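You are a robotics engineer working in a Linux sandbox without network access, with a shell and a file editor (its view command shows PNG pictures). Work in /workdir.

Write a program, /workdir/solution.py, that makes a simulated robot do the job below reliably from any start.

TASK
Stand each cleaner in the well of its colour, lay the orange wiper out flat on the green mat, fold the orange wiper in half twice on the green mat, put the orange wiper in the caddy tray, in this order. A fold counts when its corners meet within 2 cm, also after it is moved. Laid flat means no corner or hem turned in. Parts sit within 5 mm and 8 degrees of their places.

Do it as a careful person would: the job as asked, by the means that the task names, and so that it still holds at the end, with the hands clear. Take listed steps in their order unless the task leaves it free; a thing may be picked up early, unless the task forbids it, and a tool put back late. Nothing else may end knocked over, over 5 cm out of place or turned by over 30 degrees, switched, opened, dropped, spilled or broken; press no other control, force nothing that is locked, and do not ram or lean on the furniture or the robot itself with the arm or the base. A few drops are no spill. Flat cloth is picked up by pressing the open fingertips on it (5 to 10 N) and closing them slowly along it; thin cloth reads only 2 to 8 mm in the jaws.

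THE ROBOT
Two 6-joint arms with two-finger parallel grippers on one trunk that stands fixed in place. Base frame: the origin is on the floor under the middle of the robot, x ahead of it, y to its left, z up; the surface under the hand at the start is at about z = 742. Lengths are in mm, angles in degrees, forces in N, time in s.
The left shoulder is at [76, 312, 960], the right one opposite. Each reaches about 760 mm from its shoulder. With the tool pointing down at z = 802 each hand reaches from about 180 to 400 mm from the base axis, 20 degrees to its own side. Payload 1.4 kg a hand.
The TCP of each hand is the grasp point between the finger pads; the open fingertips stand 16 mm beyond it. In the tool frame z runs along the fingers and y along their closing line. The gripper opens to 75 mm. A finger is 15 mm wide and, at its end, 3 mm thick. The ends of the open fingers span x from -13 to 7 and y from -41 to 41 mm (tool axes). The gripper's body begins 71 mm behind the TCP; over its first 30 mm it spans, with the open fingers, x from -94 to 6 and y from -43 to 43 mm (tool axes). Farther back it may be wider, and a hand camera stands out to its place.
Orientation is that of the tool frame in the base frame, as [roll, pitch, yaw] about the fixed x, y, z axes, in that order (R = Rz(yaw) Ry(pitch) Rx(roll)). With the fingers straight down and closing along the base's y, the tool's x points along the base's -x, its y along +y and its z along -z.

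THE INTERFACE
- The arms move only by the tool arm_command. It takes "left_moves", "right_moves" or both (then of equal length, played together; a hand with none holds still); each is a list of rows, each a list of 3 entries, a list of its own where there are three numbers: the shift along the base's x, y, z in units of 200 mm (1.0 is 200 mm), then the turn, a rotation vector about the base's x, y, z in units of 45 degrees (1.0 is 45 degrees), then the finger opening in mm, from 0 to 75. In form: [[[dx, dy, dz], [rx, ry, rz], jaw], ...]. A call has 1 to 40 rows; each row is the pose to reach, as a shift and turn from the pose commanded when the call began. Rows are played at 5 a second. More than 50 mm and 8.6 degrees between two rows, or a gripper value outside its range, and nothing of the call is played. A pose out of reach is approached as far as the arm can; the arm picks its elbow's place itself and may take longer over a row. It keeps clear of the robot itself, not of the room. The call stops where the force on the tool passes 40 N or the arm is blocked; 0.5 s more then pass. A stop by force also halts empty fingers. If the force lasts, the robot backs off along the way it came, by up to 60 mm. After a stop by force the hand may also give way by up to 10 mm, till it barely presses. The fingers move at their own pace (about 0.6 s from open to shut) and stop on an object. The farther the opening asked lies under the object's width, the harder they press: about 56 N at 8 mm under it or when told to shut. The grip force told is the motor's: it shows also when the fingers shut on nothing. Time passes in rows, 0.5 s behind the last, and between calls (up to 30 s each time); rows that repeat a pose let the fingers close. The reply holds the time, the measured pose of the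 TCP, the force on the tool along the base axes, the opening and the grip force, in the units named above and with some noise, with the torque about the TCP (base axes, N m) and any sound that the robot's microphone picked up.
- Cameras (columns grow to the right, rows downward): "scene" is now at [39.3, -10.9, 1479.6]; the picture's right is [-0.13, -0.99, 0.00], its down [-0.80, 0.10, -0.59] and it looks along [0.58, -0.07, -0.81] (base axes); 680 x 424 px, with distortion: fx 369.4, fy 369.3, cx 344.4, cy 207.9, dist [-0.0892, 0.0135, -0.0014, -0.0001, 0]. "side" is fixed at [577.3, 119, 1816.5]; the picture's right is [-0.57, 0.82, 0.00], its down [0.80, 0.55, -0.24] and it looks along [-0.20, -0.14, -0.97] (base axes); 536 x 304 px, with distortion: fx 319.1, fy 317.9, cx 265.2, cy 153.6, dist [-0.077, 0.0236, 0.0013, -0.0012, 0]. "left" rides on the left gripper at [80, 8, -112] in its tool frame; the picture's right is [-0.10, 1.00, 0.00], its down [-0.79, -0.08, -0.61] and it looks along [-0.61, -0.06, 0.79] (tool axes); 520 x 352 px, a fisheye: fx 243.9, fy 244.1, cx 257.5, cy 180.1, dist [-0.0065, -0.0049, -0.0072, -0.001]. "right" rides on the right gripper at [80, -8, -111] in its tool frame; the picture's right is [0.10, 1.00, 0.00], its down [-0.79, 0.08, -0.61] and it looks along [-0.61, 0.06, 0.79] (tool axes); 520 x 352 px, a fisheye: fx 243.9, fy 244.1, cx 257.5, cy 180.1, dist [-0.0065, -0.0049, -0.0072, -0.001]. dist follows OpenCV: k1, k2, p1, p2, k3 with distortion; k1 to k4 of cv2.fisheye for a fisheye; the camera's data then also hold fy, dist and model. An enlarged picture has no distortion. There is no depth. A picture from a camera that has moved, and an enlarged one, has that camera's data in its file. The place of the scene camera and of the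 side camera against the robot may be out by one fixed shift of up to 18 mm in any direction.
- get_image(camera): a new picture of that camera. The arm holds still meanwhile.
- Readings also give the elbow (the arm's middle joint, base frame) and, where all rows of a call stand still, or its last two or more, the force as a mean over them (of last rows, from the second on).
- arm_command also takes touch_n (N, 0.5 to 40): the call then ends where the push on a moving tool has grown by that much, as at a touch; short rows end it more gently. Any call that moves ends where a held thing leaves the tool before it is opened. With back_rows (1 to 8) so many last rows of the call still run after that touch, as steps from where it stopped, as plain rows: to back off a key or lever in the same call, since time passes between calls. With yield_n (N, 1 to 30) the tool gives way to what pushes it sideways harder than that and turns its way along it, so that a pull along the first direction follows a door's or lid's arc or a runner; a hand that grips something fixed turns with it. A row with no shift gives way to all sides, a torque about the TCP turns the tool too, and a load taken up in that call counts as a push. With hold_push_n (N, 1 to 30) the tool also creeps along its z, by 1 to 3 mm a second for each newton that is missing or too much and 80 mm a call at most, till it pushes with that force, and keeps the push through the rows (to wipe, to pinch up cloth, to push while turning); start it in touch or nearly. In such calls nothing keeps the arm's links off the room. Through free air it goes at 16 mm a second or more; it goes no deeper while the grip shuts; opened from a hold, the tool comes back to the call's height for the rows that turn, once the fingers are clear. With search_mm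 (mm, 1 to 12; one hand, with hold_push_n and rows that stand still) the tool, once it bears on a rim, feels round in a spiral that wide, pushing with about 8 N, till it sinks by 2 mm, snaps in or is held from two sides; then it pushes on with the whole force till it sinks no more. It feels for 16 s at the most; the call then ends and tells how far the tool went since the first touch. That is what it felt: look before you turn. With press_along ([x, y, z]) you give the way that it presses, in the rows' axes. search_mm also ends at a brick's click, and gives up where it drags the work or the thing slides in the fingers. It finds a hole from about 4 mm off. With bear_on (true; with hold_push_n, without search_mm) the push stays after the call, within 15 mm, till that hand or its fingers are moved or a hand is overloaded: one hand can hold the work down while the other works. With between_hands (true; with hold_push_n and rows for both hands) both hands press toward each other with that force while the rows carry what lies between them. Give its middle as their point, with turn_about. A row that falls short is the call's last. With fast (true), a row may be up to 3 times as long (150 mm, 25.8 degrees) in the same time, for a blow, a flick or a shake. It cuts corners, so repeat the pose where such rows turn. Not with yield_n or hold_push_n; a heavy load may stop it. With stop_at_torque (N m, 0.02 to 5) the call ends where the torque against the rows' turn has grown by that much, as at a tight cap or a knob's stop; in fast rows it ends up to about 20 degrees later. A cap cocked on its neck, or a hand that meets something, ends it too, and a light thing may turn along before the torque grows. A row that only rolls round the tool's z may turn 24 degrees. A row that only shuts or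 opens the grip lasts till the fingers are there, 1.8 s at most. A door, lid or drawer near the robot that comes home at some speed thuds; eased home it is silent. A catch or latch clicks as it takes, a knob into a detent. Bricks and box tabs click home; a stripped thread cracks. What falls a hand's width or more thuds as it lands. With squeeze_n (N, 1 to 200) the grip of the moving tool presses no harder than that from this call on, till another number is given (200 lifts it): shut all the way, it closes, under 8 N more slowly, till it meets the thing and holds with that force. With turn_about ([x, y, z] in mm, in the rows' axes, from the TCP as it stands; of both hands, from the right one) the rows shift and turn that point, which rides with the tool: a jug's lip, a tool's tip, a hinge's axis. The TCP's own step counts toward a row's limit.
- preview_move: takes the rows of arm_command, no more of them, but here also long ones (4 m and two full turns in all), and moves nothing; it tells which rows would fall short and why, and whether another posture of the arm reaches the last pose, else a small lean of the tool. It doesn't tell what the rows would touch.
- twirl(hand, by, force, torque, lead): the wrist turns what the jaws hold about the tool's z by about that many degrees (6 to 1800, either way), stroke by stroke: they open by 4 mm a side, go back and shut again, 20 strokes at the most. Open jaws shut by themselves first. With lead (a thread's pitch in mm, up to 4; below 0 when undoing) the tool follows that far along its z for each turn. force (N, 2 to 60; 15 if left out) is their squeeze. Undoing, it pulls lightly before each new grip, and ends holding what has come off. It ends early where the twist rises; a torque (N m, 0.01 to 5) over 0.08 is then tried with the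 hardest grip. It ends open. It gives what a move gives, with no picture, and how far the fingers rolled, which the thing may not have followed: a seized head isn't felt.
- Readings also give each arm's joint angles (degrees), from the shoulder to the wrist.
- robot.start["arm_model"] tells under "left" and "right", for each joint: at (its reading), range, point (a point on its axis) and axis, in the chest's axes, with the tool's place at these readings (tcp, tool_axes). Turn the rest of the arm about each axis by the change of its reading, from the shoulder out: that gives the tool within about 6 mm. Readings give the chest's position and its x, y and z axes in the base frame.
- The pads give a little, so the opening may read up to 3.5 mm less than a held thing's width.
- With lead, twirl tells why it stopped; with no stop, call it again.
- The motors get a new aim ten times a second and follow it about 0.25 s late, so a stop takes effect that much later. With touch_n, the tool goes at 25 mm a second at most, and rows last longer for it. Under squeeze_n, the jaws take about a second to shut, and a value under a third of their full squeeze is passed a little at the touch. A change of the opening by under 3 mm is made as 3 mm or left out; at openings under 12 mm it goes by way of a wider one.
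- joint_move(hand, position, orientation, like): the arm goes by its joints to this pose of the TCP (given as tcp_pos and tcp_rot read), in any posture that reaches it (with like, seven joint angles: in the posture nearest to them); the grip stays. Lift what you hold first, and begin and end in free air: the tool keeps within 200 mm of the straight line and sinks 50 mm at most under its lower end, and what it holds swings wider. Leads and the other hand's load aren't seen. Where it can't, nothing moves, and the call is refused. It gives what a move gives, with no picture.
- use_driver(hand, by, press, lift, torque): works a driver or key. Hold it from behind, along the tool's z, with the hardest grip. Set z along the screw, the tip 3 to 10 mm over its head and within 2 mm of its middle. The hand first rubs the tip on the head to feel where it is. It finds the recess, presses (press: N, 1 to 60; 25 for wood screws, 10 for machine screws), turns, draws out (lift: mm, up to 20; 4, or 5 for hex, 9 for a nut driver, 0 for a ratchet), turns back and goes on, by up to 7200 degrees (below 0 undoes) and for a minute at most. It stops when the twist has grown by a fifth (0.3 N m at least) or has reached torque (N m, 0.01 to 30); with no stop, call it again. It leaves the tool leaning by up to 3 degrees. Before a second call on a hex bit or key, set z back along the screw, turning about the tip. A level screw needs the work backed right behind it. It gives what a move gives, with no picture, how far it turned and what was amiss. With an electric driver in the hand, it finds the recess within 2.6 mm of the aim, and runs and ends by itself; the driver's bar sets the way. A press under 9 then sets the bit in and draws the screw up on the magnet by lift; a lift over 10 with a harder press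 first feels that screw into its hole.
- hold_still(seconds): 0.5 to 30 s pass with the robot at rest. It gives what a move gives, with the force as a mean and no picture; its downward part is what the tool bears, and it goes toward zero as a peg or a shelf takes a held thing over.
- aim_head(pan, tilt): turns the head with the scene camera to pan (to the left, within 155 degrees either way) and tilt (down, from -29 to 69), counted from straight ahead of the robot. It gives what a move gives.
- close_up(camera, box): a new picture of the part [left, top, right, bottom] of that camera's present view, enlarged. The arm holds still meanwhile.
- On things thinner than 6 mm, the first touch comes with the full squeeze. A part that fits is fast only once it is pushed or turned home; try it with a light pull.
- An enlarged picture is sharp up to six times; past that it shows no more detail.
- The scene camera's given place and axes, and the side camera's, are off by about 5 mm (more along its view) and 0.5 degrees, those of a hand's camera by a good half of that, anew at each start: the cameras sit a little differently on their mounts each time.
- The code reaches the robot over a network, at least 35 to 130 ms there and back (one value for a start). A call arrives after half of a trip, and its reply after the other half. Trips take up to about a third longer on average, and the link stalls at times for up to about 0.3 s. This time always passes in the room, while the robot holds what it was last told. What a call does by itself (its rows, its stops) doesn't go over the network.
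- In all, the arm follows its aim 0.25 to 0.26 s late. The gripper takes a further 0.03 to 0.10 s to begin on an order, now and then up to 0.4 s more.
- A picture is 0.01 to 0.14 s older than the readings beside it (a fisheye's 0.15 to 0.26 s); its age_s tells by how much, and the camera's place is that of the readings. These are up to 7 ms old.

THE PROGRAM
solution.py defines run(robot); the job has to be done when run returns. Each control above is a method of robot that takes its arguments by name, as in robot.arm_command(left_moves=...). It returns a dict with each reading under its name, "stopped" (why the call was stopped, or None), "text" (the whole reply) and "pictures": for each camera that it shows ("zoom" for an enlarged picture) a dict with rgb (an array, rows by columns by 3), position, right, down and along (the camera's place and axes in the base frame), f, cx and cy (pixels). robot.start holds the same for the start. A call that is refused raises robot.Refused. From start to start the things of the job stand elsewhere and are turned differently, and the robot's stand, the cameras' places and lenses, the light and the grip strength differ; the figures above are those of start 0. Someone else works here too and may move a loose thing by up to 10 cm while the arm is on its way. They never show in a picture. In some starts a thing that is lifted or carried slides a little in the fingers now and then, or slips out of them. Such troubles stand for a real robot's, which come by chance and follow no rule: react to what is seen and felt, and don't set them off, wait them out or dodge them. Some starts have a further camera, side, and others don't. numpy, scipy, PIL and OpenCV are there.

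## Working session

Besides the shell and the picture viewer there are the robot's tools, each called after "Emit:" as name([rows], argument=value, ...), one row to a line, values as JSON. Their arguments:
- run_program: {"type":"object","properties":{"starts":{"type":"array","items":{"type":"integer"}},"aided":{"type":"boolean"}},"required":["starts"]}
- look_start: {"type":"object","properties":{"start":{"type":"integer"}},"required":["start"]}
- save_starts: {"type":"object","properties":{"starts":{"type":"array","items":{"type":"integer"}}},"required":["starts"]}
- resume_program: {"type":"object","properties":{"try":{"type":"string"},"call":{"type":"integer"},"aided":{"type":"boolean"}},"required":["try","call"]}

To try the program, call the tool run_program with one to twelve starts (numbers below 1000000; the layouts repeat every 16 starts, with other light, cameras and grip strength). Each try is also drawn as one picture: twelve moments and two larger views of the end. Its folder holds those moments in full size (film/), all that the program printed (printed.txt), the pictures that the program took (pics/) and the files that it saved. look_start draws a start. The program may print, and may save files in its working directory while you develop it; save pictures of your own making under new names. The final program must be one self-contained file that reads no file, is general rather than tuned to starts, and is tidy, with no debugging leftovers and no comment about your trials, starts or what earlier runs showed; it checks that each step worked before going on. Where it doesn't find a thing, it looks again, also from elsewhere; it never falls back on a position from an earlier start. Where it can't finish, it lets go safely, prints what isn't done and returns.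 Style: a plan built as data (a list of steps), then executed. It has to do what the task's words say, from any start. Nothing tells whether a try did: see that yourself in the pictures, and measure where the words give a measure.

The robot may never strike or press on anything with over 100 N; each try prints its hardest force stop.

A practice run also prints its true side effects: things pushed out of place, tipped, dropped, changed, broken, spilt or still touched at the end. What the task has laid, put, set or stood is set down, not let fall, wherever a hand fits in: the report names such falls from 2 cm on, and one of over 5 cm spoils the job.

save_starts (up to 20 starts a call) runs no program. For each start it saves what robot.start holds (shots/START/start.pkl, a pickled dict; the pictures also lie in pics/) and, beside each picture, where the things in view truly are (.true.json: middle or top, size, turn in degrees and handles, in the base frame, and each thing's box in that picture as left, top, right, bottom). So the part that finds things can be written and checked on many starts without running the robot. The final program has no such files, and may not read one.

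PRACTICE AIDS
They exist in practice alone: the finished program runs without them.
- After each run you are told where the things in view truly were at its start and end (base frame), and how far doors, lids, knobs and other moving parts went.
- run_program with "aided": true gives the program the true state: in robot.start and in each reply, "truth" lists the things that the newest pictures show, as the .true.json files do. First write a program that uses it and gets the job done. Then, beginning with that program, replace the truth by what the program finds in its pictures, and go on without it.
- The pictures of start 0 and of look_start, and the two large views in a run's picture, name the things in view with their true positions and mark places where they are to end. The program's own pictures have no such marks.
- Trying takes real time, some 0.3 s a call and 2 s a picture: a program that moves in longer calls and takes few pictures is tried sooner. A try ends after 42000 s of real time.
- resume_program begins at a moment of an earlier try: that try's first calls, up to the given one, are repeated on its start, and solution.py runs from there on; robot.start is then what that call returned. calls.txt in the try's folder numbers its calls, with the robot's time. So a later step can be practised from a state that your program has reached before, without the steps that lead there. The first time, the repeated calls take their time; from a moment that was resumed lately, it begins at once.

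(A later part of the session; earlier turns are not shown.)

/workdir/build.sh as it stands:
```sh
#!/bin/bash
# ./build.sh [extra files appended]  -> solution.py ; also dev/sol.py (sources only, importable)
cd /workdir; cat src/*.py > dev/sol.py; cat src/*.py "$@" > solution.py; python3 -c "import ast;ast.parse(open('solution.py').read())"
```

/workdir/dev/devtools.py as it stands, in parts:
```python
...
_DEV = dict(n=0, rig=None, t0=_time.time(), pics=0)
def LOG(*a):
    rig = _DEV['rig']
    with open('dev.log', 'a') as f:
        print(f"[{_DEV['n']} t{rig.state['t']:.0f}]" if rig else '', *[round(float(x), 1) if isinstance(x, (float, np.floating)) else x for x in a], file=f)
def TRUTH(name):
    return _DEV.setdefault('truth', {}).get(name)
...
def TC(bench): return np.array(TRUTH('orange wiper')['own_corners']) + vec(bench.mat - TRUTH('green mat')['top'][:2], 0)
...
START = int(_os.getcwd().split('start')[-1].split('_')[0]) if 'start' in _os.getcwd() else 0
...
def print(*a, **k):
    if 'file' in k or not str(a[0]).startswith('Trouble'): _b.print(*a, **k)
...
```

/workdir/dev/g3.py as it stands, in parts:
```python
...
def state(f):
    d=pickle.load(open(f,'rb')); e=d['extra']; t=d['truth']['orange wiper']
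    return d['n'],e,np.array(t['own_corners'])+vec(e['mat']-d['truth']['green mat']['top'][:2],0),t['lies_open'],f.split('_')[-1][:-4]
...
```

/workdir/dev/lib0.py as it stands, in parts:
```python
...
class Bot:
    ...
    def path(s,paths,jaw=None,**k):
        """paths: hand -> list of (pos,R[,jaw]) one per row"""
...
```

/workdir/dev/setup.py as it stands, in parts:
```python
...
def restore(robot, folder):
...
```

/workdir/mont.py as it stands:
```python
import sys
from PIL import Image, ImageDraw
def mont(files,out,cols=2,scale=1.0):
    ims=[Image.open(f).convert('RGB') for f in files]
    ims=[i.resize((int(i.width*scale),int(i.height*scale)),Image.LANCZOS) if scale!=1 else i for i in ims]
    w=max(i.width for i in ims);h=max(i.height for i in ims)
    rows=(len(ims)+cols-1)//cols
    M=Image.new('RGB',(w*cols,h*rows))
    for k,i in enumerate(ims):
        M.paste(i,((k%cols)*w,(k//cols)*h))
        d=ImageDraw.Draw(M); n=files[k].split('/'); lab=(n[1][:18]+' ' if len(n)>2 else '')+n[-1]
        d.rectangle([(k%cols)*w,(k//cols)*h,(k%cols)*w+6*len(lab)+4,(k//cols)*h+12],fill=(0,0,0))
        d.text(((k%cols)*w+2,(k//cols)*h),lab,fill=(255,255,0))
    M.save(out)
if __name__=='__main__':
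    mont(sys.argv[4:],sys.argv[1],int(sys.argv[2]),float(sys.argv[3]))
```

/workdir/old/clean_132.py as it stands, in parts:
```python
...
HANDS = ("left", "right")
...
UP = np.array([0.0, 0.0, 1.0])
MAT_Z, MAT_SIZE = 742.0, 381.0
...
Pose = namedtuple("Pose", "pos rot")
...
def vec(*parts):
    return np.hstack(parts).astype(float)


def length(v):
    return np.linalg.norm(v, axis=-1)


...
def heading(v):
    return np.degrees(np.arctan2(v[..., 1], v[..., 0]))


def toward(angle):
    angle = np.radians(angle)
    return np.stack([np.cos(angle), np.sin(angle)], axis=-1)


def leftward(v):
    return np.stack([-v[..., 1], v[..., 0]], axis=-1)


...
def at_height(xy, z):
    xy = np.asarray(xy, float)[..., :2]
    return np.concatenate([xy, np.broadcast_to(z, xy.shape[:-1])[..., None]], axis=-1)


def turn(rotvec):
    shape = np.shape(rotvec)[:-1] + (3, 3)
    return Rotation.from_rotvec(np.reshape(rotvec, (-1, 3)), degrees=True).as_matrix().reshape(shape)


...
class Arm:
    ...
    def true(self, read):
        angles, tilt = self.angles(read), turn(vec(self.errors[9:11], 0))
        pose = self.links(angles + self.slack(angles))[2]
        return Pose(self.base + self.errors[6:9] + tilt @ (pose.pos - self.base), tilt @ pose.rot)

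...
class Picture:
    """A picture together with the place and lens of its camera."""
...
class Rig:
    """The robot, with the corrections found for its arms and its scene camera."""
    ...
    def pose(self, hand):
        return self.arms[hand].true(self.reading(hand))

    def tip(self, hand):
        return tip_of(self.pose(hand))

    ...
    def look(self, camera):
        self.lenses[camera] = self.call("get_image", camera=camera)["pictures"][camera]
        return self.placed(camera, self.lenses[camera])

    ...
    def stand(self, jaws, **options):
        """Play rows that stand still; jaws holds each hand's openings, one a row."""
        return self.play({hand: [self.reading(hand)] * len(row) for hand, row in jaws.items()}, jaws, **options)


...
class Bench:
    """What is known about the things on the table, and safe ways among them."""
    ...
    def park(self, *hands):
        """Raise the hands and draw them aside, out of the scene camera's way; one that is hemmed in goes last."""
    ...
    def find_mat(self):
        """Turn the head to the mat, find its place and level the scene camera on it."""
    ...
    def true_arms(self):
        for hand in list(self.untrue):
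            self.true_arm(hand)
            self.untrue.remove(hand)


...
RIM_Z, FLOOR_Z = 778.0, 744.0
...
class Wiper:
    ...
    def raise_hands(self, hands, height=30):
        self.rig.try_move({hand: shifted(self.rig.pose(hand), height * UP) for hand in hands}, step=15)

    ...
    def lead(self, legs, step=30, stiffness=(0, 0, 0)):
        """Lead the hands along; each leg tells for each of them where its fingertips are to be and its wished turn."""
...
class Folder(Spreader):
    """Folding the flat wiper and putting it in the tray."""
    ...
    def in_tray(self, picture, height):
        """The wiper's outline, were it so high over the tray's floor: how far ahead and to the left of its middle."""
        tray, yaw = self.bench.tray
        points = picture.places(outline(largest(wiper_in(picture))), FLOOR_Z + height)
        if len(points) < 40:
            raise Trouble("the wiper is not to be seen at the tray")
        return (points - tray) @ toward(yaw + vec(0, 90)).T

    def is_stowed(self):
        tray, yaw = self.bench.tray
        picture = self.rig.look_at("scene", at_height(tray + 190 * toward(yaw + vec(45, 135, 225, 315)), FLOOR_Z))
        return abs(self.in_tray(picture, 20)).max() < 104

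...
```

```bash
cd /workdir && cat src/60_cloth.py && cat dev/devtools.py dev/setup.py
```

```text
# ---------------------------------------------------------------- the wiper

# How to set the open fingertips down to either side of a spot. The hand's azimuth may be off by about play, or by a
# whole period. With sweep 0 the fingers meet at the spot; with 1 or -1 the one to the left or right stays where it
# is, and the other, lowered by a roll of the hand, comes to it.
Hold = namedtuple("Hold", "spot azimuth play opening sweep period roll", defaults=(56, 0, 180, 0))
Stance = namedtuple("Stance", "pose opening shift")


def wiper_in(picture):
    """The wiper's pixels, without the dim glow that it casts on a hand."""
    orange, brightness = mask_of(picture, "orange"), picture.rgb.max(axis=-1)
    return orange & (brightness > 0.35 * np.median(np.append(brightness[orange], 0)))


class Outline:
    """The wiper's outline on the table, anticlockwise, a point every 2 mm."""

    def __init__(self, picture):
        cloth = largest(wiper_in(picture))
        points = picture.places(outline(cloth), MAT_Z + 3)
        if len(points) < 40:
            raise Trouble("the wiper is not to be seen")
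        points = ndimage.gaussian_filter1d(points, 1.0, axis=0, mode="wrap")
        if cv2.contourArea(np.float32(points), True) < 0:
            points = points[::-1]
        closed = np.vstack([points, points[:1]])
        walked = np.cumsum(vec(0, length(np.diff(closed, axis=0))))
        steps = np.arange(0, walked[-1], 2.0)
        self.points = np.stack([np.interp(steps, walked, closed[:, k]) for k in (0, 1)], axis=-1)
        self.share = cv2.contourArea(np.float32(self.points)) / WIPER_SIZE ** 2
        self.middle = self.points.mean(axis=0)
        self.bend = self.turning(15)
        self.plain = self.plainness(picture, ndimage.binary_erosion(cloth))

    def __getitem__(self, k):
        return self.points[k % len(self.points)]

    def turning(self, span):
        """By how many degrees the outline turns at each of its points."""
        k = np.arange(len(self.points))
        return wrap(heading(self[k + span] - self[k]) - heading(self[k] - self[k - span]))

    def plainness(self, picture, cloth):
        """From 0 to 1 for each point: a hem on the mat has the wiper's plain colour, a fold has lights and shades."""
        k = np.arange(len(self.points))
        band = self.points + np.multiply.outer(np.arange(2.5, 20, 1.5), leftward(unit(self[k + 3] - self[k - 3])))
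        plain = np.median(picture.rgb[cloth], axis=0)
        shade = length(cv2.GaussianBlur((picture.rgb - plain) * cloth[..., None], (0, 0), 1.2)) / length(plain)
        return np.interp(sample(shade, picture.pixels(at_height(band, MAT_Z + 3))).max(axis=0), (0.05, 0.13), (1, 0))

    def inward(self, k):
        return unit(leftward(unit(self[k + 18] - self[k]) - unit(self[k - 18] - self[k])))

    def corners(self):
        """The places where the outline comes to a point, each with how far it is from a clean right angle."""
        peaks = (self.bend == ndimage.maximum_filter1d(self.bend, 25, mode="wrap")) & (self.bend > 45)
        flaw = 0.6 * abs(self.bend - 90) + 0.7 * np.maximum(65 - self.turning(5), 0)
        return [(k, flaw[k]) for k in np.flatnonzero(peaks)]

    def straight_from(self, k, way):
        """The far end of the nearly straight stretch that runs from point k one way, and its worth."""
        best = (-np.inf, k)
        for count in range(40, 175):
            end = (k + way * count) % len(self.points)
            chord = self[end] - self[k]
            bulge = abs((self[k + way * np.arange(count)] - self[k]) @ leftward(unit(chord))).max()
            if length(chord) > WIPER_SIZE + 12 or bulge > 36:
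                break
            best = max(best, (length(chord) - 4 * bulge + 0.6 * min(self.bend[end], 90), end))
        return best[::-1]

    def quad(self, ahead):
        """Where the lines along its four sides meet, seen toward ahead: near right, far right, far left, near left."""
        yaw = ahead + wrap(cv2.minAreaRect(np.float32(self.points))[2] - ahead, 90)
        normals = toward(yaw + vec(180, 270, 0, 90))
        out = self.points @ normals.T
        nearest, lines = np.argmax(out - out.max(axis=0), axis=1), []
        for side, normal in enumerate(normals):
            points = self.points[nearest == side]
            along = points @ leftward(normal)
            points = points[abs(along - (along.max() + along.min()) / 2) < 0.42 * np.ptp(along) + 1]
            way, point = cv2.fitLine(np.float32(points), cv2.DIST_L1, 0, 0.01, 0.01).reshape(2, 2)
            normal = leftward(way) if abs(way @ normal) < 0.5 else normal
            lines.append(vec(normal, -normal @ point))
        meets = np.cross(lines, np.roll(lines, -1, axis=0))
        return meets[:, :2] / meets[:, 2:]

    def ends(self, ahead):
        """Its points that stand out farthest toward the corners of its quad."""
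        corners = self.quad(ahead)
        outward = unit(corners - np.roll(corners, 1, axis=0)) + unit(corners - np.roll(corners, -1, axis=0))
        return np.argmax(self.points @ outward.T, axis=0)

    def nearest(self, place):
        return self.points[np.argmin(length(self.points - place[..., None, :]), axis=-1)]


class Wiper:
    """Seeing, pinching and carrying the orange wiper."""

    def __init__(self, bench):
        self.bench, self.rig = bench, bench.rig

    def outline(self):
        area = at_height(self.bench.on_mat(vec(-215, -215, 260, 260), vec(-380, 260, -380, 260)), MAT_Z)
        picture = self.rig.look_at("scene", area)
        SEEN(self, picture, Outline(picture))  #dev
        return Outline(picture)

    def stance(self, hand, hold, walls=()):
        """The way, nearest to the one wished for, to set both fingertips on the table; or None."""
        turns, tips = (grid.ravel() for grid in np.meshgrid(np.arange(-180, 180, 5.0), np.arange(-35, 36, 5.0)))
        off = wrap(turns, hold.period)
        ahead = toward(hold.azimuth + off)
        rots = turn(at_height(hold.roll * (hold.sweep or 1) * ahead, 0)) @ tool(hold.azimuth + turns, tips)
        shifts = at_height(hold.opening / 2 * hold.sweep * leftward(ahead), 0)
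        poses = tip_pose(at_height(hold.spot, MAT_Z + 2), rots)
        room = np.min([self.rig.arms[hand].room(shifted(poses, shift)) for shift in (0, shifts + 26 * UP, 26 * UP)], axis=0)
        cost = (abs(off) * 10 / hold.play + 1.5 * np.maximum(abs(off) - hold.play, 0) + 0.5 * abs(tips)
                + 0.1 * abs(wrap(hold.azimuth + turns) + 45 * SIDE[hand]) + 3 * np.maximum(min(14, 2 + hold.play) - room, 0))
        body = np.vstack([gripper_points(hold.opening) + [0, side * hold.opening / 4, 0] for side in {hold.sweep, -hold.sweep}])
        halfway = self.bench.cheapest(hand, shifted(poses, shifts / 2), np.where(room > 4, cost, np.inf), body, walls)
        if halfway is None:
            return None
        shift = at_height(tip_of(halfway)[:2] - hold.spot, 0)
        return Stance(shifted(halfway, -shift), hold.opening, 2 * shift)

    def stances(self, holds):
        walls, found, limbs = walls_between({hand: hold.spot for hand, hold in holds.items()}), {}, []
        for hand in sorted(holds, key=lambda hand: -holds[hand].spot[0]):
            found[hand] = self.stance(hand, holds[hand], walls[hand] + limbs)
            if not found[hand]:
                raise Trouble("the wiper lies where the hands have no room")
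            pose, _, shift = found[hand]
            limbs = [Link(start - lift, end - lift, radius) for lift in (0 * UP, shift + 30 * UP)
                     for start, end, radius in self.rig.arms[hand].limbs(shifted(pose, lift))]
        return found

    def hover(self, stances, height=13):
        """Bring the fingertips to rest just above their spots."""
        self.bench.travel({hand: shifted(stance.pose, (height + 13) * UP) for hand, stance in stances.items()},
                          {hand: stance.opening for hand, stance in stances.items()})
        self.rig.settle({hand: shifted(stance.pose, height * UP) for hand, stance in stances.items()})

    def bear(self, tracks, force, jaws=None):
        """Play rows while the hands press on the table; tell whether a fold that gave way ended them early."""
        stopped = self.rig.play(tracks, jaws, hold_push_n=force, press_along=[0, 0, -1])
        if stopped and "left the tool" not in stopped:
            raise Trouble(f"a hand has met something: {stopped}")
        return bool(stopped)

    def press(self, hands, force, rows=8):
        for count in (rows, 3, 3, 3):
            self.bear({hand: [self.rig.reading(hand)] * count for hand in hands}, force)
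            if all(self.rig.state[hand + "_ft_force"][2] > force / 2 for hand in hands):
                return

    def rub(self, shifts, force=2, opening=None):
        """Move the hands along the table while they press on it."""
        shares = np.linspace(0, 1, 3 + int(max(map(length, shifts.values())) / 7))[1:]
        self.bear({hand: [shifted(self.rig.reading(hand), vec(share * shift, 0)) for share in shares]
                   for hand, shift in shifts.items()}, force, opening and dict.fromkeys(shifts, shares * opening))

    def slide(self, goals, force=2):
        """Rub the fingertips to their goals; the soft arms stay behind at first."""
        for _ in range(3):
            misses = {hand: goal - self.rig.tip(hand)[:2] for hand, goal in goals.items()}
            if max(map(length, misses.values())) > 3:
                self.rub({hand: miss + 2 * unit(miss) for hand, miss in misses.items()}, force)

    def raise_hands(self, hands, height=30):
        self.rig.try_move({hand: shifted(self.rig.pose(hand), height * UP) for hand in hands}, step=15)

    def pinch(self, stances, height=13):
        self.hover(stances, height)
        return self.nip(stances)

    def nip(self, stances):
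        """Press the open fingertips on the cloth, shut them and lift a little; tell whether all have cloth."""
        rig = self.rig
        self.press(stances, 8, 7)
        for hand in stances: HAND(hand, f'down {tip_of(stances[hand].pose)}')  #dev
        for hand in stances:
            rig.arms[hand].lower(0.4 * np.clip(rig.tip(hand)[2] - MAT_Z - 3, -6, 6))
        for _ in range(4):
            jaws = {hand: vec(np.linspace(max(rig.width(hand), 7), 7, 7), 0, 0, 0) for hand in stances}
            tracks = {hand: [shifted(rig.reading(hand), stance.shift * (jaws[hand][0] - jaw) / stance.opening)
                             for jaw in jaws[hand]] for hand, stance in stances.items()}
            if not self.bear(tracks, 8, jaws):
                break
        for hand in stances: HAND(hand, 'shut')  #dev
        self.raise_hands(stances)
        LOG('NIP', [rig.width(hand) for hand in stances])  #dev
        return self.holds(stances)

    def holds(self, hands=HANDS):
        return all(self.rig.jaw[hand] == 0 and self.rig.width(hand) > 0.5 for hand in hands)

    def lead(self, legs, step=30, stiffness=(0, 0, 0)):
        """Lead the hands along; each leg tells for each of them where its fingertips are to be and its wished turn."""
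        rig = self.rig
        routes = {hand: [rig.pose(hand)] for hand in legs[0]}
        for start, end in zip([{hand: Pose(rig.tip(hand), rig.pose(hand).rot) for hand in routes}] + legs, legs):
            count = 1 + int(max(max(length(end[hand].pos - start[hand].pos) / 70,
                                    length(turn_between(start[hand].rot, end[hand].rot)) / 20) for hand in routes))
            for share in np.arange(1, count + 1) / count:
                wishes = {hand: between(start[hand], end[hand], share) for hand in routes}
                walls, limbs = walls_between({hand: wish.pos for hand, wish in wishes.items()}), []
                for hand in sorted(routes, key=lambda hand: -wishes[hand].pos[0]):
                    pose = self.bench.aloft(hand, *wishes[hand], walls=walls[hand] + limbs, opening=rig.jaw[hand] + 4,
                                            after=routes[hand][-1], stiffness=stiffness)
                    routes[hand].append(shifted(pose, rig.jaw[hand] / 2 * abs(pose.rot[2, 1]) * UP))
                    limbs = rig.arms[hand].limbs(pose)
        rig.move({hand: route[1:] for hand, route in routes.items()}, step)

    def let_go(self, hands=HANDS):
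        """Bring what the hands hold down to the mat, open them and draw them aside."""
        rig, bench = self.rig, self.bench
        laden = [hand for hand in hands if self.holds([hand])]
        if laden:
            middle = np.mean([rig.tip(hand) for hand in laden], axis=0)
            shift = (np.clip(middle[:2], bench.mat - 70, bench.mat + 70) - middle[:2]) * (middle[2] > MAT_Z + 60)
            with contextlib.suppress(Trouble):
                self.lead([{hand: Pose(at_height(rig.tip(hand)[:2] + shift, z), rig.pose(hand).rot) for hand in laden}
                           for z in (middle[2], MAT_Z + 20)])
        rig.stand({hand: [max(rig.jaw[hand], opening) for opening in (20, 40)] for hand in hands})
        bench.park(*sorted(hands, key=lambda hand: rig.tip(hand)[0]))


# ================================================================ DEV ONLY
import pickle as _pickle, time as _time, os as _os
from PIL import Image as _Image
np.set_printoptions(precision=1, suppress=True, linewidth=200)
_DEV = dict(n=0, rig=None, t0=_time.time(), pics=0)
def LOG(*a):
    rig = _DEV['rig']
    with open('dev.log', 'a') as f:
        print(f"[{_DEV['n']} t{rig.state['t']:.0f}]" if rig else '', *[round(float(x), 1) if isinstance(x, (float, np.floating)) else x for x in a], file=f)
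def TRUTH(name):
    return _DEV.setdefault('truth', {}).get(name)
def CLOTH(tag=''):
    t = TRUTH('orange wiper')
    if t: LOG(tag, 'CLOTH', np.array(t['own_corners']).astype(int).tolist(), 'top', t['top_z'], 'open', str(t['lies_open']))
    return t
def HAND(h, tag=''):
    rig = _DEV['rig']; s = rig.state
    LOG(tag, h, 'tip', rig.tip(h), 'az', heading(-leftward(rig.pose(h).rot[:2, 1])), 'lean', np.degrees(np.arcsin(-rig.pose(h).rot[2, 0])), 'roll', np.degrees(np.arcsin(rig.pose(h).rot[2, 1])), 'F', s[h + '_ft_force'], 'w', s[h + '_width'], s[h + '_gripper_force'])
def SHOT(pic, tag, marks=(), lines=(), extra=None):
    _os.makedirs('my', exist_ok=True); _DEV['pics'] += 1
    name = f"my/{_DEV['pics']:03d}_{tag}"
    im = np.ascontiguousarray(pic.rgb.copy())
    for l in lines:
        cv2.polylines(im, [np.int32(pic.pixels(l).round())], False, (0, 255, 255), 1)
    for m in marks:
        cv2.drawMarker(im, tuple(int(v) for v in pic.pixels(np.asarray(m, float)).round()), (0, 0, 255), cv2.MARKER_CROSS, 9, 1)
    _Image.fromarray(im).save(name + '.jpg', quality=88)
    rig = _DEV['rig']
    _pickle.dump(dict(pic={k: v for k, v in pic.__dict__.items() if k != 'rgb'}, png=cv2.imencode('.png', pic.rgb)[1], truth=dict(_DEV.get('truth', {})), n=_DEV['n'],
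                      poses={h: tuple(rig.pose(h)) for h in HANDS}, widths={h: rig.width(h) for h in HANDS}, extra=_plain(extra)), open(name + '.pkl', 'wb'))
def TAG(t): _DEV['tag'] = t
def TC(bench): return np.array(TRUTH('orange wiper')['own_corners']) + vec(bench.mat - TRUTH('green mat')['top'][:2], 0)
def DIST(tag, bench):
    t = TRUTH('orange wiper')
    if not t: return
    c = TC(bench); LOG(tag, 'C', c.round().astype(int).tolist(), 'd', [int(length(c[i] - c[j])) for i, j in ((0, 1), (1, 2), (2, 3), (3, 0), (0, 2), (1, 3))], 'top', t['top_z'], 'open', str(t['lies_open']))
def SEEN(w, picture, shape):
    tag = _DEV.pop('tag', 'look')
    SHOT(picture, tag, marks=TC(w.bench) if TRUTH('orange wiper') else [], extra=dict(border=shape.points, mat=w.bench.mat, yaw=w.bench.mat_yaw))
    DIST(f'== {tag} {shape.share:.3f}', w.bench)
def PEEK(w, tag, hand): SHOT(w.rig.look(hand), tag); DIST(tag, w.bench); HAND(hand)
def ARCH(w, tag, a, u):
    SHOT(w.rig.look('right'), tag, extra=dict(a=a, u=u)); HAND('right', tag)
    if TRUTH('orange wiper'): LOG('   rel', ((TC(w.bench) - w.rig.tip('right')) @ np.array([vec(u, 0), vec(leftward(u), 0), UP]).T).round().astype(int).tolist(), 'top', _DEV['top'])
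def FLAPS(w, a, u):
    if TRUTH('orange wiper'): _DEV['top'] = (TC(w.bench)[:, :2] - a) @ leftward(u) > 0; LOG('flaps', (TC(w.bench)[:, :2] - a) @ leftward(u))
def EDGE(): return 3 + 3 * (START % 2)
def LIMIT(w):
    if w.rig.state['t'] > _DEV.get('limit', 1e9): raise RuntimeError('time limit')
def _plain(x):
    if isinstance(x, dict): return {k: _plain(v) for k, v in x.items()}
    if isinstance(x, (list, tuple)): return [_plain(v) for v in x]
    if isinstance(x, Picture): return _plain(x.__dict__)
    return x
def KEEP(name, data): _pickle.dump(_plain(data), open(name + '.pkl', 'wb'))
START = int(_os.getcwd().split('start')[-1].split('_')[0]) if 'start' in _os.getcwd() else 0
_call = Rig.call
def _devcall(self, control, **k):
    _DEV['rig'] = self
    for t in self.state.get('truth', []): _DEV.setdefault('truth', {})[t['name']] = t
    r = _call(self, control, **k); _DEV['n'] += 1
    for t in r.get('truth', []): _DEV.setdefault('truth', {})[t['name']] = t
    if r.get('stopped'): LOG('  stop:', r['stopped'][:150])
    known = ('t:', 'left_', 'right_', 'left joints allow', 'right joints allow', 'chest', 'head pan', 'taken', 'stopped', 'stops so far')
    odd = [l for l in r['text'].split('\n') if l and not l.startswith(known) and 'it has an f' not in l]
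    if odd: LOG('  text:', ' | '.join(odd)[:300])
    return r
Rig.call = _devcall
def MARK(spots):
    import glob
    f = sorted(glob.glob('my/*.pkl'))[-1]; d = _pickle.load(open(f, 'rb')); d['extra']['spots'] = [np.array(s) for s in spots]; _pickle.dump(d, open(f, 'wb'))
def ERR(bench, cleaner, rod):
    t = TRUTH(cleaner.name); m = TRUTH('green mat')
    if not (t and m and rod): return ''
    return f"err {rod.top + rod.axis * cleaner.height / 2 - t['centre'] - vec(bench.mat - m['top'][:2], 0)} tilt {t['tilt']}"
def DEPTH(): return 44
def JAWS(w, tag):
    DIST(tag, w.bench); LOG('   tips', [w.rig.tip(h) for h in HANDS], [w.rig.width(h) for h in HANDS])
    if _DEV.get('jaws'): SHOT(w.rig.look_at('right', w.rig.tip('right') + 80 * np.vstack([np.eye(3), -np.eye(3)])), 'j' + tag)
def ALONG(shape=None):
    if shape: _DEV['along'] = 48 if START % 2 and shape.share > .8 else 32
    return _DEV['along']
_play = Rig.play
def _devplay(self, tracks, jaws=None, **options):
    bench = _DEV.get('bench')
    if bench:
        for h, track in tracks.items():
            c = min((self.arms[h].clearance(q, gripper_points(self.jaw[h]), [t]), k, tip_of(q).round().tolist()) for q in map(self.arms[h].true, track[::-2]) for k, t in bench.things.items() if 'shoulder' not in k)
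            if c[0] < 14: LOG('  near', h, *c)
    return _play(self, tracks, jaws, **options)
Rig.play = _devplay
def CORNERS(w, place, u):
    if TRUTH('orange wiper'): return ((TC(w.bench) - at_height(place, MAT_Z)) @ np.array([vec(u, 0), vec(leftward(u), 0), UP]).T).round().astype(int).tolist()
def JAWS(w, tag):
    if _DEV.get('jaws'): SHOT(w.rig.look('right'), 'j' + tag); DIST(tag, w.bench); LOG('   tips', [w.rig.tip(h) for h in HANDS], [w.rig.width(h) for h in HANDS])
def SPLAY(): return 8 * (START % 2)
def CURTAIN(w, tag):
    if w.shares[-1] < 5: return
    t = np.array([w.rig.tip(h) for h in HANDS]); m = t.mean(0)
    SHOT(w.rig.look_at('scene', [m + [dx, dy, 0] for dx in (-60, 60) for dy in (-170, 170)] + [at_height(m + [-90 if tag == 'near' else -300, 0, 0], 742)]), 'c' + tag); DIST(tag, w.bench)
    LOG('   dirs', [np.degrees(np.arcsin(w.rig.pose(h).rot[:2, 2])).round() for h in HANDS], [round(azimuth_of(w.rig.pose(h))) for h in HANDS], t.round().tolist())
def BEGIN(step):
    n = step.actions[-1].__name__
    if _DEV['rig'] and _DEV['rig'].state['t'] > _DEV.get('limit', 1e9) and n == 'spread': raise Trouble('time limit')
    if n == 'fold_once': LOG('FLAT')
    _DEV['after'] = dict(fold_once='half', press_corners='quarter').get(n)
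def SEEN(w, picture, shape):
    tag = _DEV.pop('tag', 'look')
    if _DEV.get('after') and (tag == 'unpressed' or _DEV['after'] == 'half'): TAG(_DEV.pop('after'))
    SHOT(picture, tag, marks=TC(w.bench) if TRUTH('orange wiper') else [], extra=dict(border=shape.points, mat=w.bench.mat, yaw=w.bench.mat_yaw, held=list(w.last_held)))
    DIST(f'== {tag} {shape.share:.3f}', w.bench)
    if tag in ('half', 'quarter'):
        q = shape.quad(0)
        for k in ((0, 3) if tag == 'half' else (3,)): SHOT(w.rig.look_at('scene', at_height(q[k] + 45 * toward(np.arange(4) * 90), 745)), tag + f'_zoom{k}', extra=dict(q=q, mat=w.bench.mat))
CFG = dict(depth=22, opening=36, roll=6)
def VIEW(w, tag, place=None): SHOT(w.rig.look_at('scene', at_height((vec(350, w.bench.mat[1]) if place is None else place + [-20, -50]) + (200 if place is None else 150) * toward(np.arange(4) * 90), 760)), tag, marks=TC(w.bench)); DIST(tag, w.bench)
CFG = dict(depth=68, roll=5, last=46, mouth=45, off=62, opening=36)
def ZOOM(w, tag, hand, place): SHOT(w.rig.look_at(hand, [at_height(place + 55 * toward(a), z) for a in range(0, 360, 90) for z in (742, 765)]), tag, extra=dict(place=place, mat=w.bench.mat)); DIST(tag, w.bench)
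CFG.update(mouth=26, side=16, lifts=2)
CFG.update(side=5, roll=8, push=24, more=14, lift=14)
CFG.update(side=9, roll=10, push=24, gap=5, opening=24, off=16)
CFG.update(side=7, roll=5.5, push=16, gap=5, opening=42, off=16)
CFG.update(side=7, roll=8.5, push=17, gap=5, opening=31, off=14)
CFG.update(side=7, roll=7.5, push=19, gap=5, opening=31, off=14, rub=8, rows=[[(10, 5, 30), (12, 8, 30), (13, 9, 24)], [(13, 9, 17), (13, 10, 11), (13, 10, 6), (13, 10, 0), (13, 10, 0)]])
CFG.update(side=2, back=22, twist=55, roll=10, push=24, gap=5, opening=24, off=14, rub=4, rows=[[(6, 5, 30), (7, 10, 30), (9, 11, 24)], [(10, 11, 17), (10, 12, 11), (10, 12, 6), (10, 12, 0), (10, 12, 0)]])
CFG.update(side=6, back=19, rub=5, rows=[[(6, 5, 30), (7, 10, 30), (9, 11, 24), (10, 11, 18), (10, 12, 13), (10, 12, 8), (10, 12, 0), (10, 12, 0)]])
CFG.update(under=11, troll=15, crows=[[(12, 3, 30), (13, 4, 24), (13, 5, 18), (13, 6, 13), (13, 7, 0), (13, 7, 0)]])
CFG.update(twist=45, side=7, back=19, rub=5, rows=[[(5, 5, 30), (6, 10, 30), (7, 11, 24), (8, 11, 18), (8, 12, 13), (8, 12, 0), (8, 12, 0), (8, 12, 0)]])
CFG.update(long=4)
CFG.update(limit=750)
CFG.update(a=5, b=52, s=14, shut=8)
CFG.update(A=15, s=16)
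CFG.update(A=20, s=10, uroll=45, ud=11, out=[(12, 22, 45), (35, 38, 45), (70, 22, 45)])
CFG.update(rise=(2, 3, 4, 6, 8, 9, 9, 9, 9))
CFG.update(along=(20, 46, 58)[START % 3], wide=60, long=9)
CFG.update(along=22, wide=50, ahead=18, low=8, back=[(0, 28), (-30, 48), (-60, 44), (-88, 12)], forth=[(-70, 32), (-45, 46), (-15, 40), (8, 18)])
def SIDEON(w, tag):
    if not _DEV.get('sideon'): return
    for h in HANDS:
        t = w.rig.tip(h); SHOT(w.rig.look_at(OTHER[h], [[t[0] + dx, t[1], z] for dx in (-60, 60) for z in (735, 790)]), h[0] + tag)
    LOG(tag, [(w.rig.tip(h).round().tolist(), w.rig.width(h), (min(TC(w.bench), key=lambda c: length(c - w.rig.tip(h))) - at_height(w.rig.tip(h), 743)).round().tolist()) for h in HANDS])
def SIDEON(w, tag):
    if not _DEV.get('sideon'): return
    for h in HANDS[1:]:
        t = w.rig.tip(h); SHOT(w.rig.look_at(h, [[t[0] + dx - 25 * (tag == 'gone') + 20 * (tag == 'back'), t[1] + 12 * SIDE[h], z] for dx in (-48, 48) for z in (742, 765)]), h[0] + tag)
    LOG(tag, [(w.rig.tip(h).round().tolist(), w.rig.width(h), (min(TC(w.bench), key=lambda c: length(c - w.rig.tip(h))) - at_height(w.rig.tip(h), 743)).round().tolist()) for h in HANDS])
CFG.update(slant=18, back=[(16, 28), (46, 48, 10), (76, 42, 22), (100, 8, 32)], forth=[(84, 32, 20), (60, 44, 10), (30, 38, 8), (6, 18, 8)])

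CFG.update(low=11, forth=[(84, 32, 20), (60, 44, 10), (30, 38, 8), (-4, 16, 8)], wide=49, limit=700)
CFG.update(long=6, limit=800)
import builtins as _b
def print(*a, **k):
    if 'file' in k or not str(a[0]).startswith('Trouble'): _b.print(*a, **k)
CFG.update(limit=900)
CFG.update(limit=1700)
CFG.update(limit=3600)

def furnish(bench):
    for name, (ahead, left, half, top) in bench.NEIGHBOURS.items(): bench.things[name] = Block(bench.on_mat(ahead, left), 0, half, TABLE_Z, top)
    for c in CLEANERS: bench.things['seat ' + c.name] = Post(bench.on_mat(64, 327 + c.seat), c.radius, 744 + c.height)
    bench.things.pop('caddy', None); bench.tray = bench.on_mat(-66, 325), 0
    for name, (ahead, left, half, top) in Caddy.PARTS.items(): bench.things[name] = Block(bench.on_mat(64 + ahead, 327 + left), 0, half, TABLE_Z, top)

def setup(robot):
    rig = Rig(robot); bench = Bench(rig); w = Wiper(bench)
    if 'green mat' not in _DEV.get('truth', {}):
        for t in robot.start.get('truth', []): _DEV.setdefault('truth', {})[t['name']] = t
    bench.park(*HANDS); bench.find_mat(); LOG('mat', bench.mat, bench.mat_yaw, rig.scene_error.pos, TRUTH('green mat')['top'])
    d = bench.mat - TRUTH('green mat')['top'][:2]
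    furnish(bench)
    for n in ('contact cleaner can', 'alcohol bottle', 'swab tube', 'grease pen'):
        t = TRUTH(n)
        if t: bench.things[n] = Post(vec(t['centre'][:2]) + d, t['size'][0] / 2, t['foot_top_z'][1])
    for h in HANDS: bench.true_arm(h)
    save(rig, bench)
    return rig, bench, w

def save(rig, bench):
    _pickle.dump(dict(errors={h: rig.arms[h].errors for h in HANDS}, scene=tuple(rig.scene_error), mat=bench.mat, yaw=bench.mat_yaw, things={k: (type(v).__name__, tuple(v)) for k, v in bench.things.items()}, truth=_DEV['truth']), open('state.pkl', 'wb'))

def restore(robot, folder):
    for cam in ('scene', 'left', 'right'):
        r = robot.get_image(camera=cam); robot.start.setdefault('pictures', {})[cam] = r['pictures'][cam]
        robot.start.update({k: v for k, v in r.items() if k != 'pictures'})
    rig = Rig(robot); bench = Bench(rig); w = Wiper(bench); s = _pickle.load(open(folder + '/state.pkl', 'rb'))
    for h in HANDS: rig.arms[h].errors = s['errors'][h]
    rig.scene_error = Pose(*s['scene']); bench.mat, bench.mat_yaw = s['mat'], s['yaw']; _DEV['truth'] = s['truth']; _DEV['rig'] = rig
    bench.things = {k: globals()[n](*v) for k, (n, v) in s['things'].items()}; furnish(bench)
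    return rig, bench, w

def run(robot):
    try: run2(robot)
    except Trouble as e:
        LOG('TROUBLE', e)
        for h in HANDS: HAND(h, 'end')
    except Exception:
        import traceback; LOG('CRASH', traceback.format_exc()); print('CRASH')
```

```bash
cd /workdir && fs=""; for k in 244 245 246 247 248 249 250 251 252 253 254 255; do fs="$fs $(ls runs/132_start$k/pics/*_right.png | sort -V | tail -1)"; done; python mont.py v/m.png 4 0.8 $fs; cat dev/expG.py; cat dev/queue.txt; cat dev/expF.py
```

```text
def POP():
    lines = open('/workdir/dev/queue.txt').read().strip().split('\n')
    open('/workdir/dev/queue.txt', 'w').write('\n'.join(lines[1:]))
    return eval(f'dict({lines[0]})')

def REL(w, tag):
    c = TC(w.bench); o = _DEV.setdefault('ord', np.argsort(c[:, 2], kind='stable'))
    LOG('>', tag, round(max(length(a - b) for a in c for b in c)), (c[o] - c[o[0]])[1:].round().astype(int).tolist(), c[o[0]].round(), TRUTH('orange wiper')['top_z'])

class G(Folder):
    def peek(self, tag, edge):
        rig = self.rig
        box = [at_height(edge + [0, 10] + 45 * toward(a), z) for a in range(0, 360, 90) for z in (742, 775)]
        SHOT(rig.look_at('right', box), tag + '_r')
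        SHOT(rig.look_at('scene', [at_height(edge + [0, 60] + 125 * toward(a), 750) for a in range(0, 360, 90)]), tag + '_s')
        REL(self, tag); LOG('>    lip', self.lip('right') - vec(edge, MAT_Z), 'w', rig.width('right'), rig.state['right_gripper_force'])

    def gather(self, edge, inward):
        rig, hand, P = self.rig, "right", _DEV['P']
        edge = edge + P.get('d', 0) * inward - P.get('far', 0) * leftward(inward); roll = P.get('roll', 55); op = P.get('op', 36)
        if P.get('pin'):
            shape = self.outline()
            self.hover(self.stances({"left": Hold(shape[shape.ends(0)[3]] + P['pin'], 0, 60, 10)}), 32)
            self.press(["left"], 5, 14); HAND('left', '> pin')
        self.bench.travel({hand: self.scoop(hand, edge - (16 + P.get('d', 0)) * inward, 28, inward, roll)}, {hand: op})
        rig.settle({hand: self.scoop(hand, edge - (10 + P.get('d', 0)) * inward, 12, inward, roll, opening=op)})
        self.press([hand], 3)
        floor = self.lip(hand)[2] - 2.4
        self.slide({hand: edge + 11 * inward + (rig.tip(hand) - self.lip(hand))[:2]}, 3)
        self.peek('slid', edge)
        for part in P.get('rows', [[(12, 3, 30), (13, 4, 24), (13, 5, 18), (13, 6, 13), (13, 7, 0), (13, 7, 0)]]):
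            track = [self.scoop(hand, edge + depth * inward, floor - MAT_Z + height, inward, roll, opening=jaw) for depth, height, jaw in part]
            rig.play({hand: list(map(rig.arms[hand].told, track))}, {hand: [p[2] for p in part]})
        self.peek('shut', edge)
        if P.get('pin'):
            HAND('left', '> pin'); self.raise_hands(["left"], 40); self.bench.park("left")
        rig.move({hand: self.scoop(hand, edge + 8 * inward, 14, inward, 15, 0)}, 10)
        self.peek('up', edge)

def run2(robot):
    _DEV['P'] = P = POP()
    rig, bench, _ = restore(robot, f'/workdir/runs/116_start{START}'); w = G(bench); LOG('>', P)
    if P.get('tray'):
        w.outline(); REL(w, 'begin'); w.stow(); w.is_stowed(); REL(w, 'tray'); return
    shape = w.outline(); REL(w, 'begin'); corners = shape.quad(0); way = leftward(unit(corners[0] - corners[1]))
    w.gather(shape.nearest(corners[:2].mean(axis=0)), -way)

_BEGIN = BEGIN
def BEGIN(step):
    n = step.actions[-1].__name__
    if n == 'spread' and 'limit' not in _DEV:
        bench = step.actions[-1].__self__.bench; _DEV['limit'] = bench.rig.state['t'] + CFG['limit']; _DEV['bench'] = bench; save(bench.rig, bench); LOG('SEATED')
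    _BEGIN(step)

def run2(robot):
    for t in robot.start.get('truth', []): _DEV.setdefault('truth', {})[t['name']] = t
    _DEV.setdefault('truth', {})
    LOG('LEFT', [s.name for s in execute(plan(Rig(robot)))])
```

View /workdir/v/m.png

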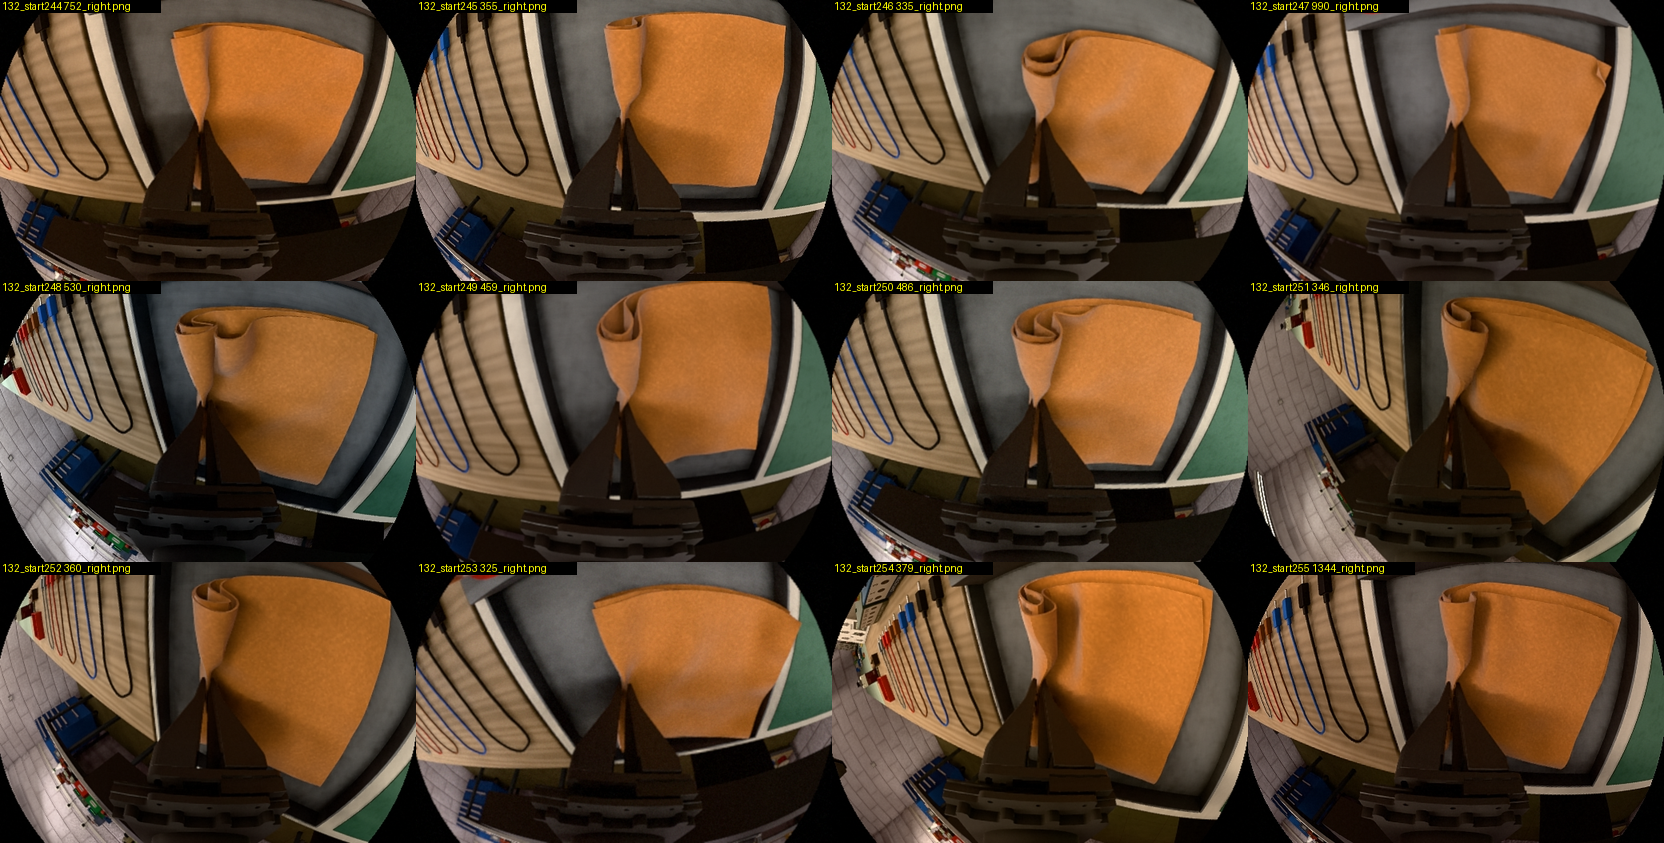

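Emit:
save_starts(starts=[249,247,255,254])

```text
shots/249: start.pkl, pics/000_scene.true.json, pics/000_right.true.json, pics/000_left.true.json, pics/000_side.true.json
shots/247: start.pkl, pics/000_scene.true.json, pics/000_right.true.json, pics/000_left.true.json, pics/000_side.true.json
shots/255: start.pkl, pics/000_scene.true.json, pics/000_right.true.json, pics/000_left.true.json, pics/000_side.true.json
shots/254: start.pkl, pics/000_scene.true.json, pics/000_right.true.json, pics/000_left.true.json, pics/000_side.true.json
```

```bash
cd /workdir && ls runs/132_start249/pics | grep png | head -30 | tr '\n' ' '; cat runs/132_start249/pics/459_right.json; ls runs/132_start249; grep -n "def survey" -A48 src/50_cleaners.py | head -80
```

```text
000_left.png 000_right.png 000_scene.png 000_side.png 004_scene.png 005_zoom.png 006_zoom.png 007_zoom.png 008_zoom.png 009_zoom.png 012_left.png 014_left.png 016_left.png 019_left.png 021_left.png 023_left.png 028_right.png 031_right.png 033_right.png 035_right.png 038_right.png 040_right.png 043_zoom.png 047_left.png 048_zoom.png 062_zoom.png 064_zoom.png 066_zoom.png 068_zoom.png 079_zoom.png {"position": [416.7, 155.8, 887.3], "right": [-0.121, -0.9919, -0.0385], "down": [-0.8151, 0.0772, 0.5742], "along": [-0.5666, 0.1009, -0.8178], "f": 243.9, "cx": 257.5, "cy": 180.1, "fy": 244.1, "dist": [-0.0065, -0.0049, -0.0072, -0.001], "model": "fisheye", "age_s": 0.185}calls.txt
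film
film.png
pics
printed.txt
solution.py
276:    def survey(self):
277-        """Look for the caddy and the cleaners with the scene camera."""
278-        bench = self.bench
279-        area = at_height(bench.on_mat(vec(-60, -60, 450, 450), vec(-120, 560, -120, 560)), 800.0)
280-        picture = self.rig.look_at("scene", area)
281-        row = sight_wells(picture, self.row or Row(vec(bench.on_mat(60, 320), RIM_Z), bench.mat_yaw), 120,
282-                          CLEANERS, [(cleaner, self.seat(cleaner)) for cleaner in self.seated])
283-        if row is None and len(self.seated) < 2:
284-            raise Trouble("the caddy is not to be seen")
285-        row = row or self.row
286-        self.row = Row(vec(strike(picture.pos, row.middle - picture.pos, RIM_Z), RIM_Z), row.yaw)
287-        bench.tray = self.row.at(-131, -2)[:2], row.yaw
288-        for name, (ahead, left, half, top) in self.PARTS.items():
289-            bench.things[name] = Block(self.row.at(ahead, left)[:2], row.yaw, half, TABLE_Z, top)
290-        for cleaner in CLEANERS:
291-            self.locate(cleaner, "scene", picture)
292-        SHOT(picture, 'survey', marks=[self.row.well(c) for c in CLEANERS] + [r.top for r in self.rods.values()])  #dev
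293-
294-    def ways_in(self, hand, cleaner, rod, opening, rise, others):
295-        """All ways to grip an upright cleaner: poses, exits, a cost, and the gaps to the fixed and the other things."""
296-        lean, depth, azimuth, slant = np.meshgrid(self.LEANS, self.DEPTHS + cleaner.cap_height, self.AZIMUTHS,
297-                                                  self.SLANTS, indexing="ij")
298-        poses = Pose(rod.top - depth[..., None] * UP, tool(azimuth.ravel(), lean.ravel()).reshape(*lean.shape, 3, 3))
299-        back = slant * np.tan(np.radians(np.clip(lean, 0, 48)))
300-        exits = (depth + 40)[..., None] * at_height(-back[..., None] * toward(azimuth), 1.0)
301-        arm = self.rig.arms[hand]
302-        room = np.min([arm.room(shifted(poses, shift)) for shift in (0, exits, rise * UP)], axis=0)
303-        reached = room > 3
304-        cost = np.where(reached, 2 * np.maximum(12 - room, 0) + 0.2 * abs(lean) + 2 * np.maximum(-lean, 0)
305-                        + 3 * (depth.max() > depth) + 0.04 * abs(wrap(azimuth - arm.bearing(rod.top))) + 1 - slant, np.inf)
306-        ways = Pose(poses.pos[reached] + np.multiply.outer((0, 0.45, 1), exits[reached]), poses.rot[reached])
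307-        groups = {"fixed": [TABLE, *self.bench.obstacles([other.name for other in self.rods])], **others}
308-        gaps = {name: np.full(cost.shape, np.inf) for name in groups}
309-        for name, group in groups.items():
310-            if reached.any():
311-                gaps[name][reached] = clearance(ways, gripper_points(opening), group).min(axis=0)
312-        return Ways(poses, exits, cost, gaps)
313-
314-    def blindness(self, hand, cleaner, poses, post):
315-        """A cost for how far a post hides a cleaner's well from the camera of the hand that brings the cleaner."""
316-        well = self.row.well(cleaner)
317-        eyes = placed(poses, self.rig.mounts[hand].pos[None]) + (RIM_Z - FLOOR_Z) * UP
318-        gap = post.distance(well + (eyes - well) * np.linspace(0.05, 0.8, 16)[:, None]).min(axis=-1)
319-        return 300 * np.clip(0.9 - gap / cleaner.radius, 0, 1) ** 2
320-
321-    def choose(self):
322-        """The transfer with which the safest order of all that are still to be made begins, after its cost."""
323-        waiting = [cleaner for cleaner in self.rods if cleaner not in self.seated]
324-        options, blind = {}, {}
```

```bash
cd /workdir && cat > dev/rebuild.py <<'E'
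# rebuild state.pkl of a clean run from its pictures: python rebuild.py RUN START  (needs shots/START)
import sys, glob, json, pickle, os
from PIL import Image
src = open('/workdir/old/clean_132.py').read(); exec(src)
run_, start = sys.argv[1:3]; d = f'/workdir/runs/{run_}_start{start}'
st = pickle.load(open(f'/workdir/shots/{start}/start.pkl', 'rb'))
def load(f): return dict(json.load(open(f[:-4] + '.json')), rgb=np.array(Image.open(f).convert('RGB')))
pics = {c: [f for f in sorted(glob.glob(f'{d}/pics/*_{c}.png'), key=lambda f: int(os.path.basename(f).split('_')[0]))][1:] for c in ('scene', 'left', 'right')}
class R:
    start = st
    class Refused(Exception): pass
    def aim_head(self, **k): return {}
    def get_image(self, camera):
        p = load(pics[camera].pop(0)); r = dict(pictures={camera: p})
        if camera != 'scene':
            q = Picture(p); m = rig.mounts[camera]; rot = q.rot @ m.rot.T
            r[camera + '_tcp_pos'] = q.pos - rot @ m.pos; r[camera + '_tcp_rot'] = Rotation.from_matrix(rot).as_euler('xyz', degrees=True)
        return r
Bench.travel = Bench.park = Bench.aloft = lambda *a, **k: None
rig = Rig(R()); bench = Bench(rig); bench.find_mat(); bench.true_arms()
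truth = {}
for f in glob.glob(f'/workdir/shots/{start}/pics/*.true.json'):
    j = json.load(open(f)); j = j['things'] if isinstance(j, dict) else j
    truth.update({t['name']: t for t in j})
print(bench.mat, truth['green mat']['top'], rig.arms['right'].errors.round(1))
pickle.dump(dict(errors={h: rig.arms[h].errors for h in HANDS}, scene=tuple(rig.scene_error), mat=bench.mat, yaw=bench.mat_yaw, things={k: (type(v).__name__, tuple(v)) for k, v in bench.things.items()}, truth=truth), open(d + '/state.pkl', 'wb'))
E
python dev/rebuild.py 132 249
cat > dev/expG3.py <<'E'

def POP():
    lines = open('/workdir/dev/queue.txt').read().strip().split('\n')
    open('/workdir/dev/queue.txt', 'w').write('\n'.join(lines[1:]))
    return eval(f'dict({lines[0]})')

def REL(w, tag):
    c = TC(w.bench); o = _DEV.setdefault('ord', np.argsort(c[:, 2], kind='stable'))
    LOG('>', tag, round(max(length(a - b) for a in c for b in c)), (c[o] - vec(w.bench.tray[0], FLOOR_Z)).round().astype(int).tolist(), TRUTH('orange wiper')['top_z'])

def run2(robot):
    P = POP(); rig, bench, _ = restore(robot, f'/workdir/runs/132_start{START}'); w = Folder(bench); LOG('>', P)
    (tray, yaw), rot = bench.tray, rig.pose("right").rot; across = toward(yaw + 90)
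    def see(tag):
        q = w.in_tray(rig.look("right"), 6); REL(w, tag); r = q[q[:, 1] < q[:, 1].min() + 50]
        LOG('>    seen near', q[:, 0].min(), 'far', q[:, 0].max(), 'farR', r[:, 0].max(), 'right', q[:, 1].min(), 'tip', rig.tip('right') - vec(tray, MAT_Z), 'az', heading(-leftward(rig.pose('right').rot[:2, 1])))
    see('begin')
    for left, near, height, swivel in P['legs']:
        w.lead([{"right": Pose(at_height(tray + left * across + near * leftward(across), MAT_Z + height), turn(swivel * UP) @ rot)}], 16)
        see(f'leg{left}')
    rig.stand({"right": [14, 26]}); w.raise_hands(["right"], 50); bench.park("right")
    LOG('>', w.is_stowed()); REL(w, 'tray')
E
echo "legs=[(18,5,28,0),(43,3,14,0),(50,15,14,-10)]" > dev/queue.txt
./build.sh dev/devtools.py dev/setup.py dev/expG3.py
```

```text
[ 407.65078225 -192.80871949] [410.0, -195.0, 742.0] [ 0.4 -0.8  0.1 -1.4 -1.1  0.5 -7.   1.6 -0.   0.  -0.7 -0.2 -0.2 -0.2
 -1.4  1.   4.2]
```

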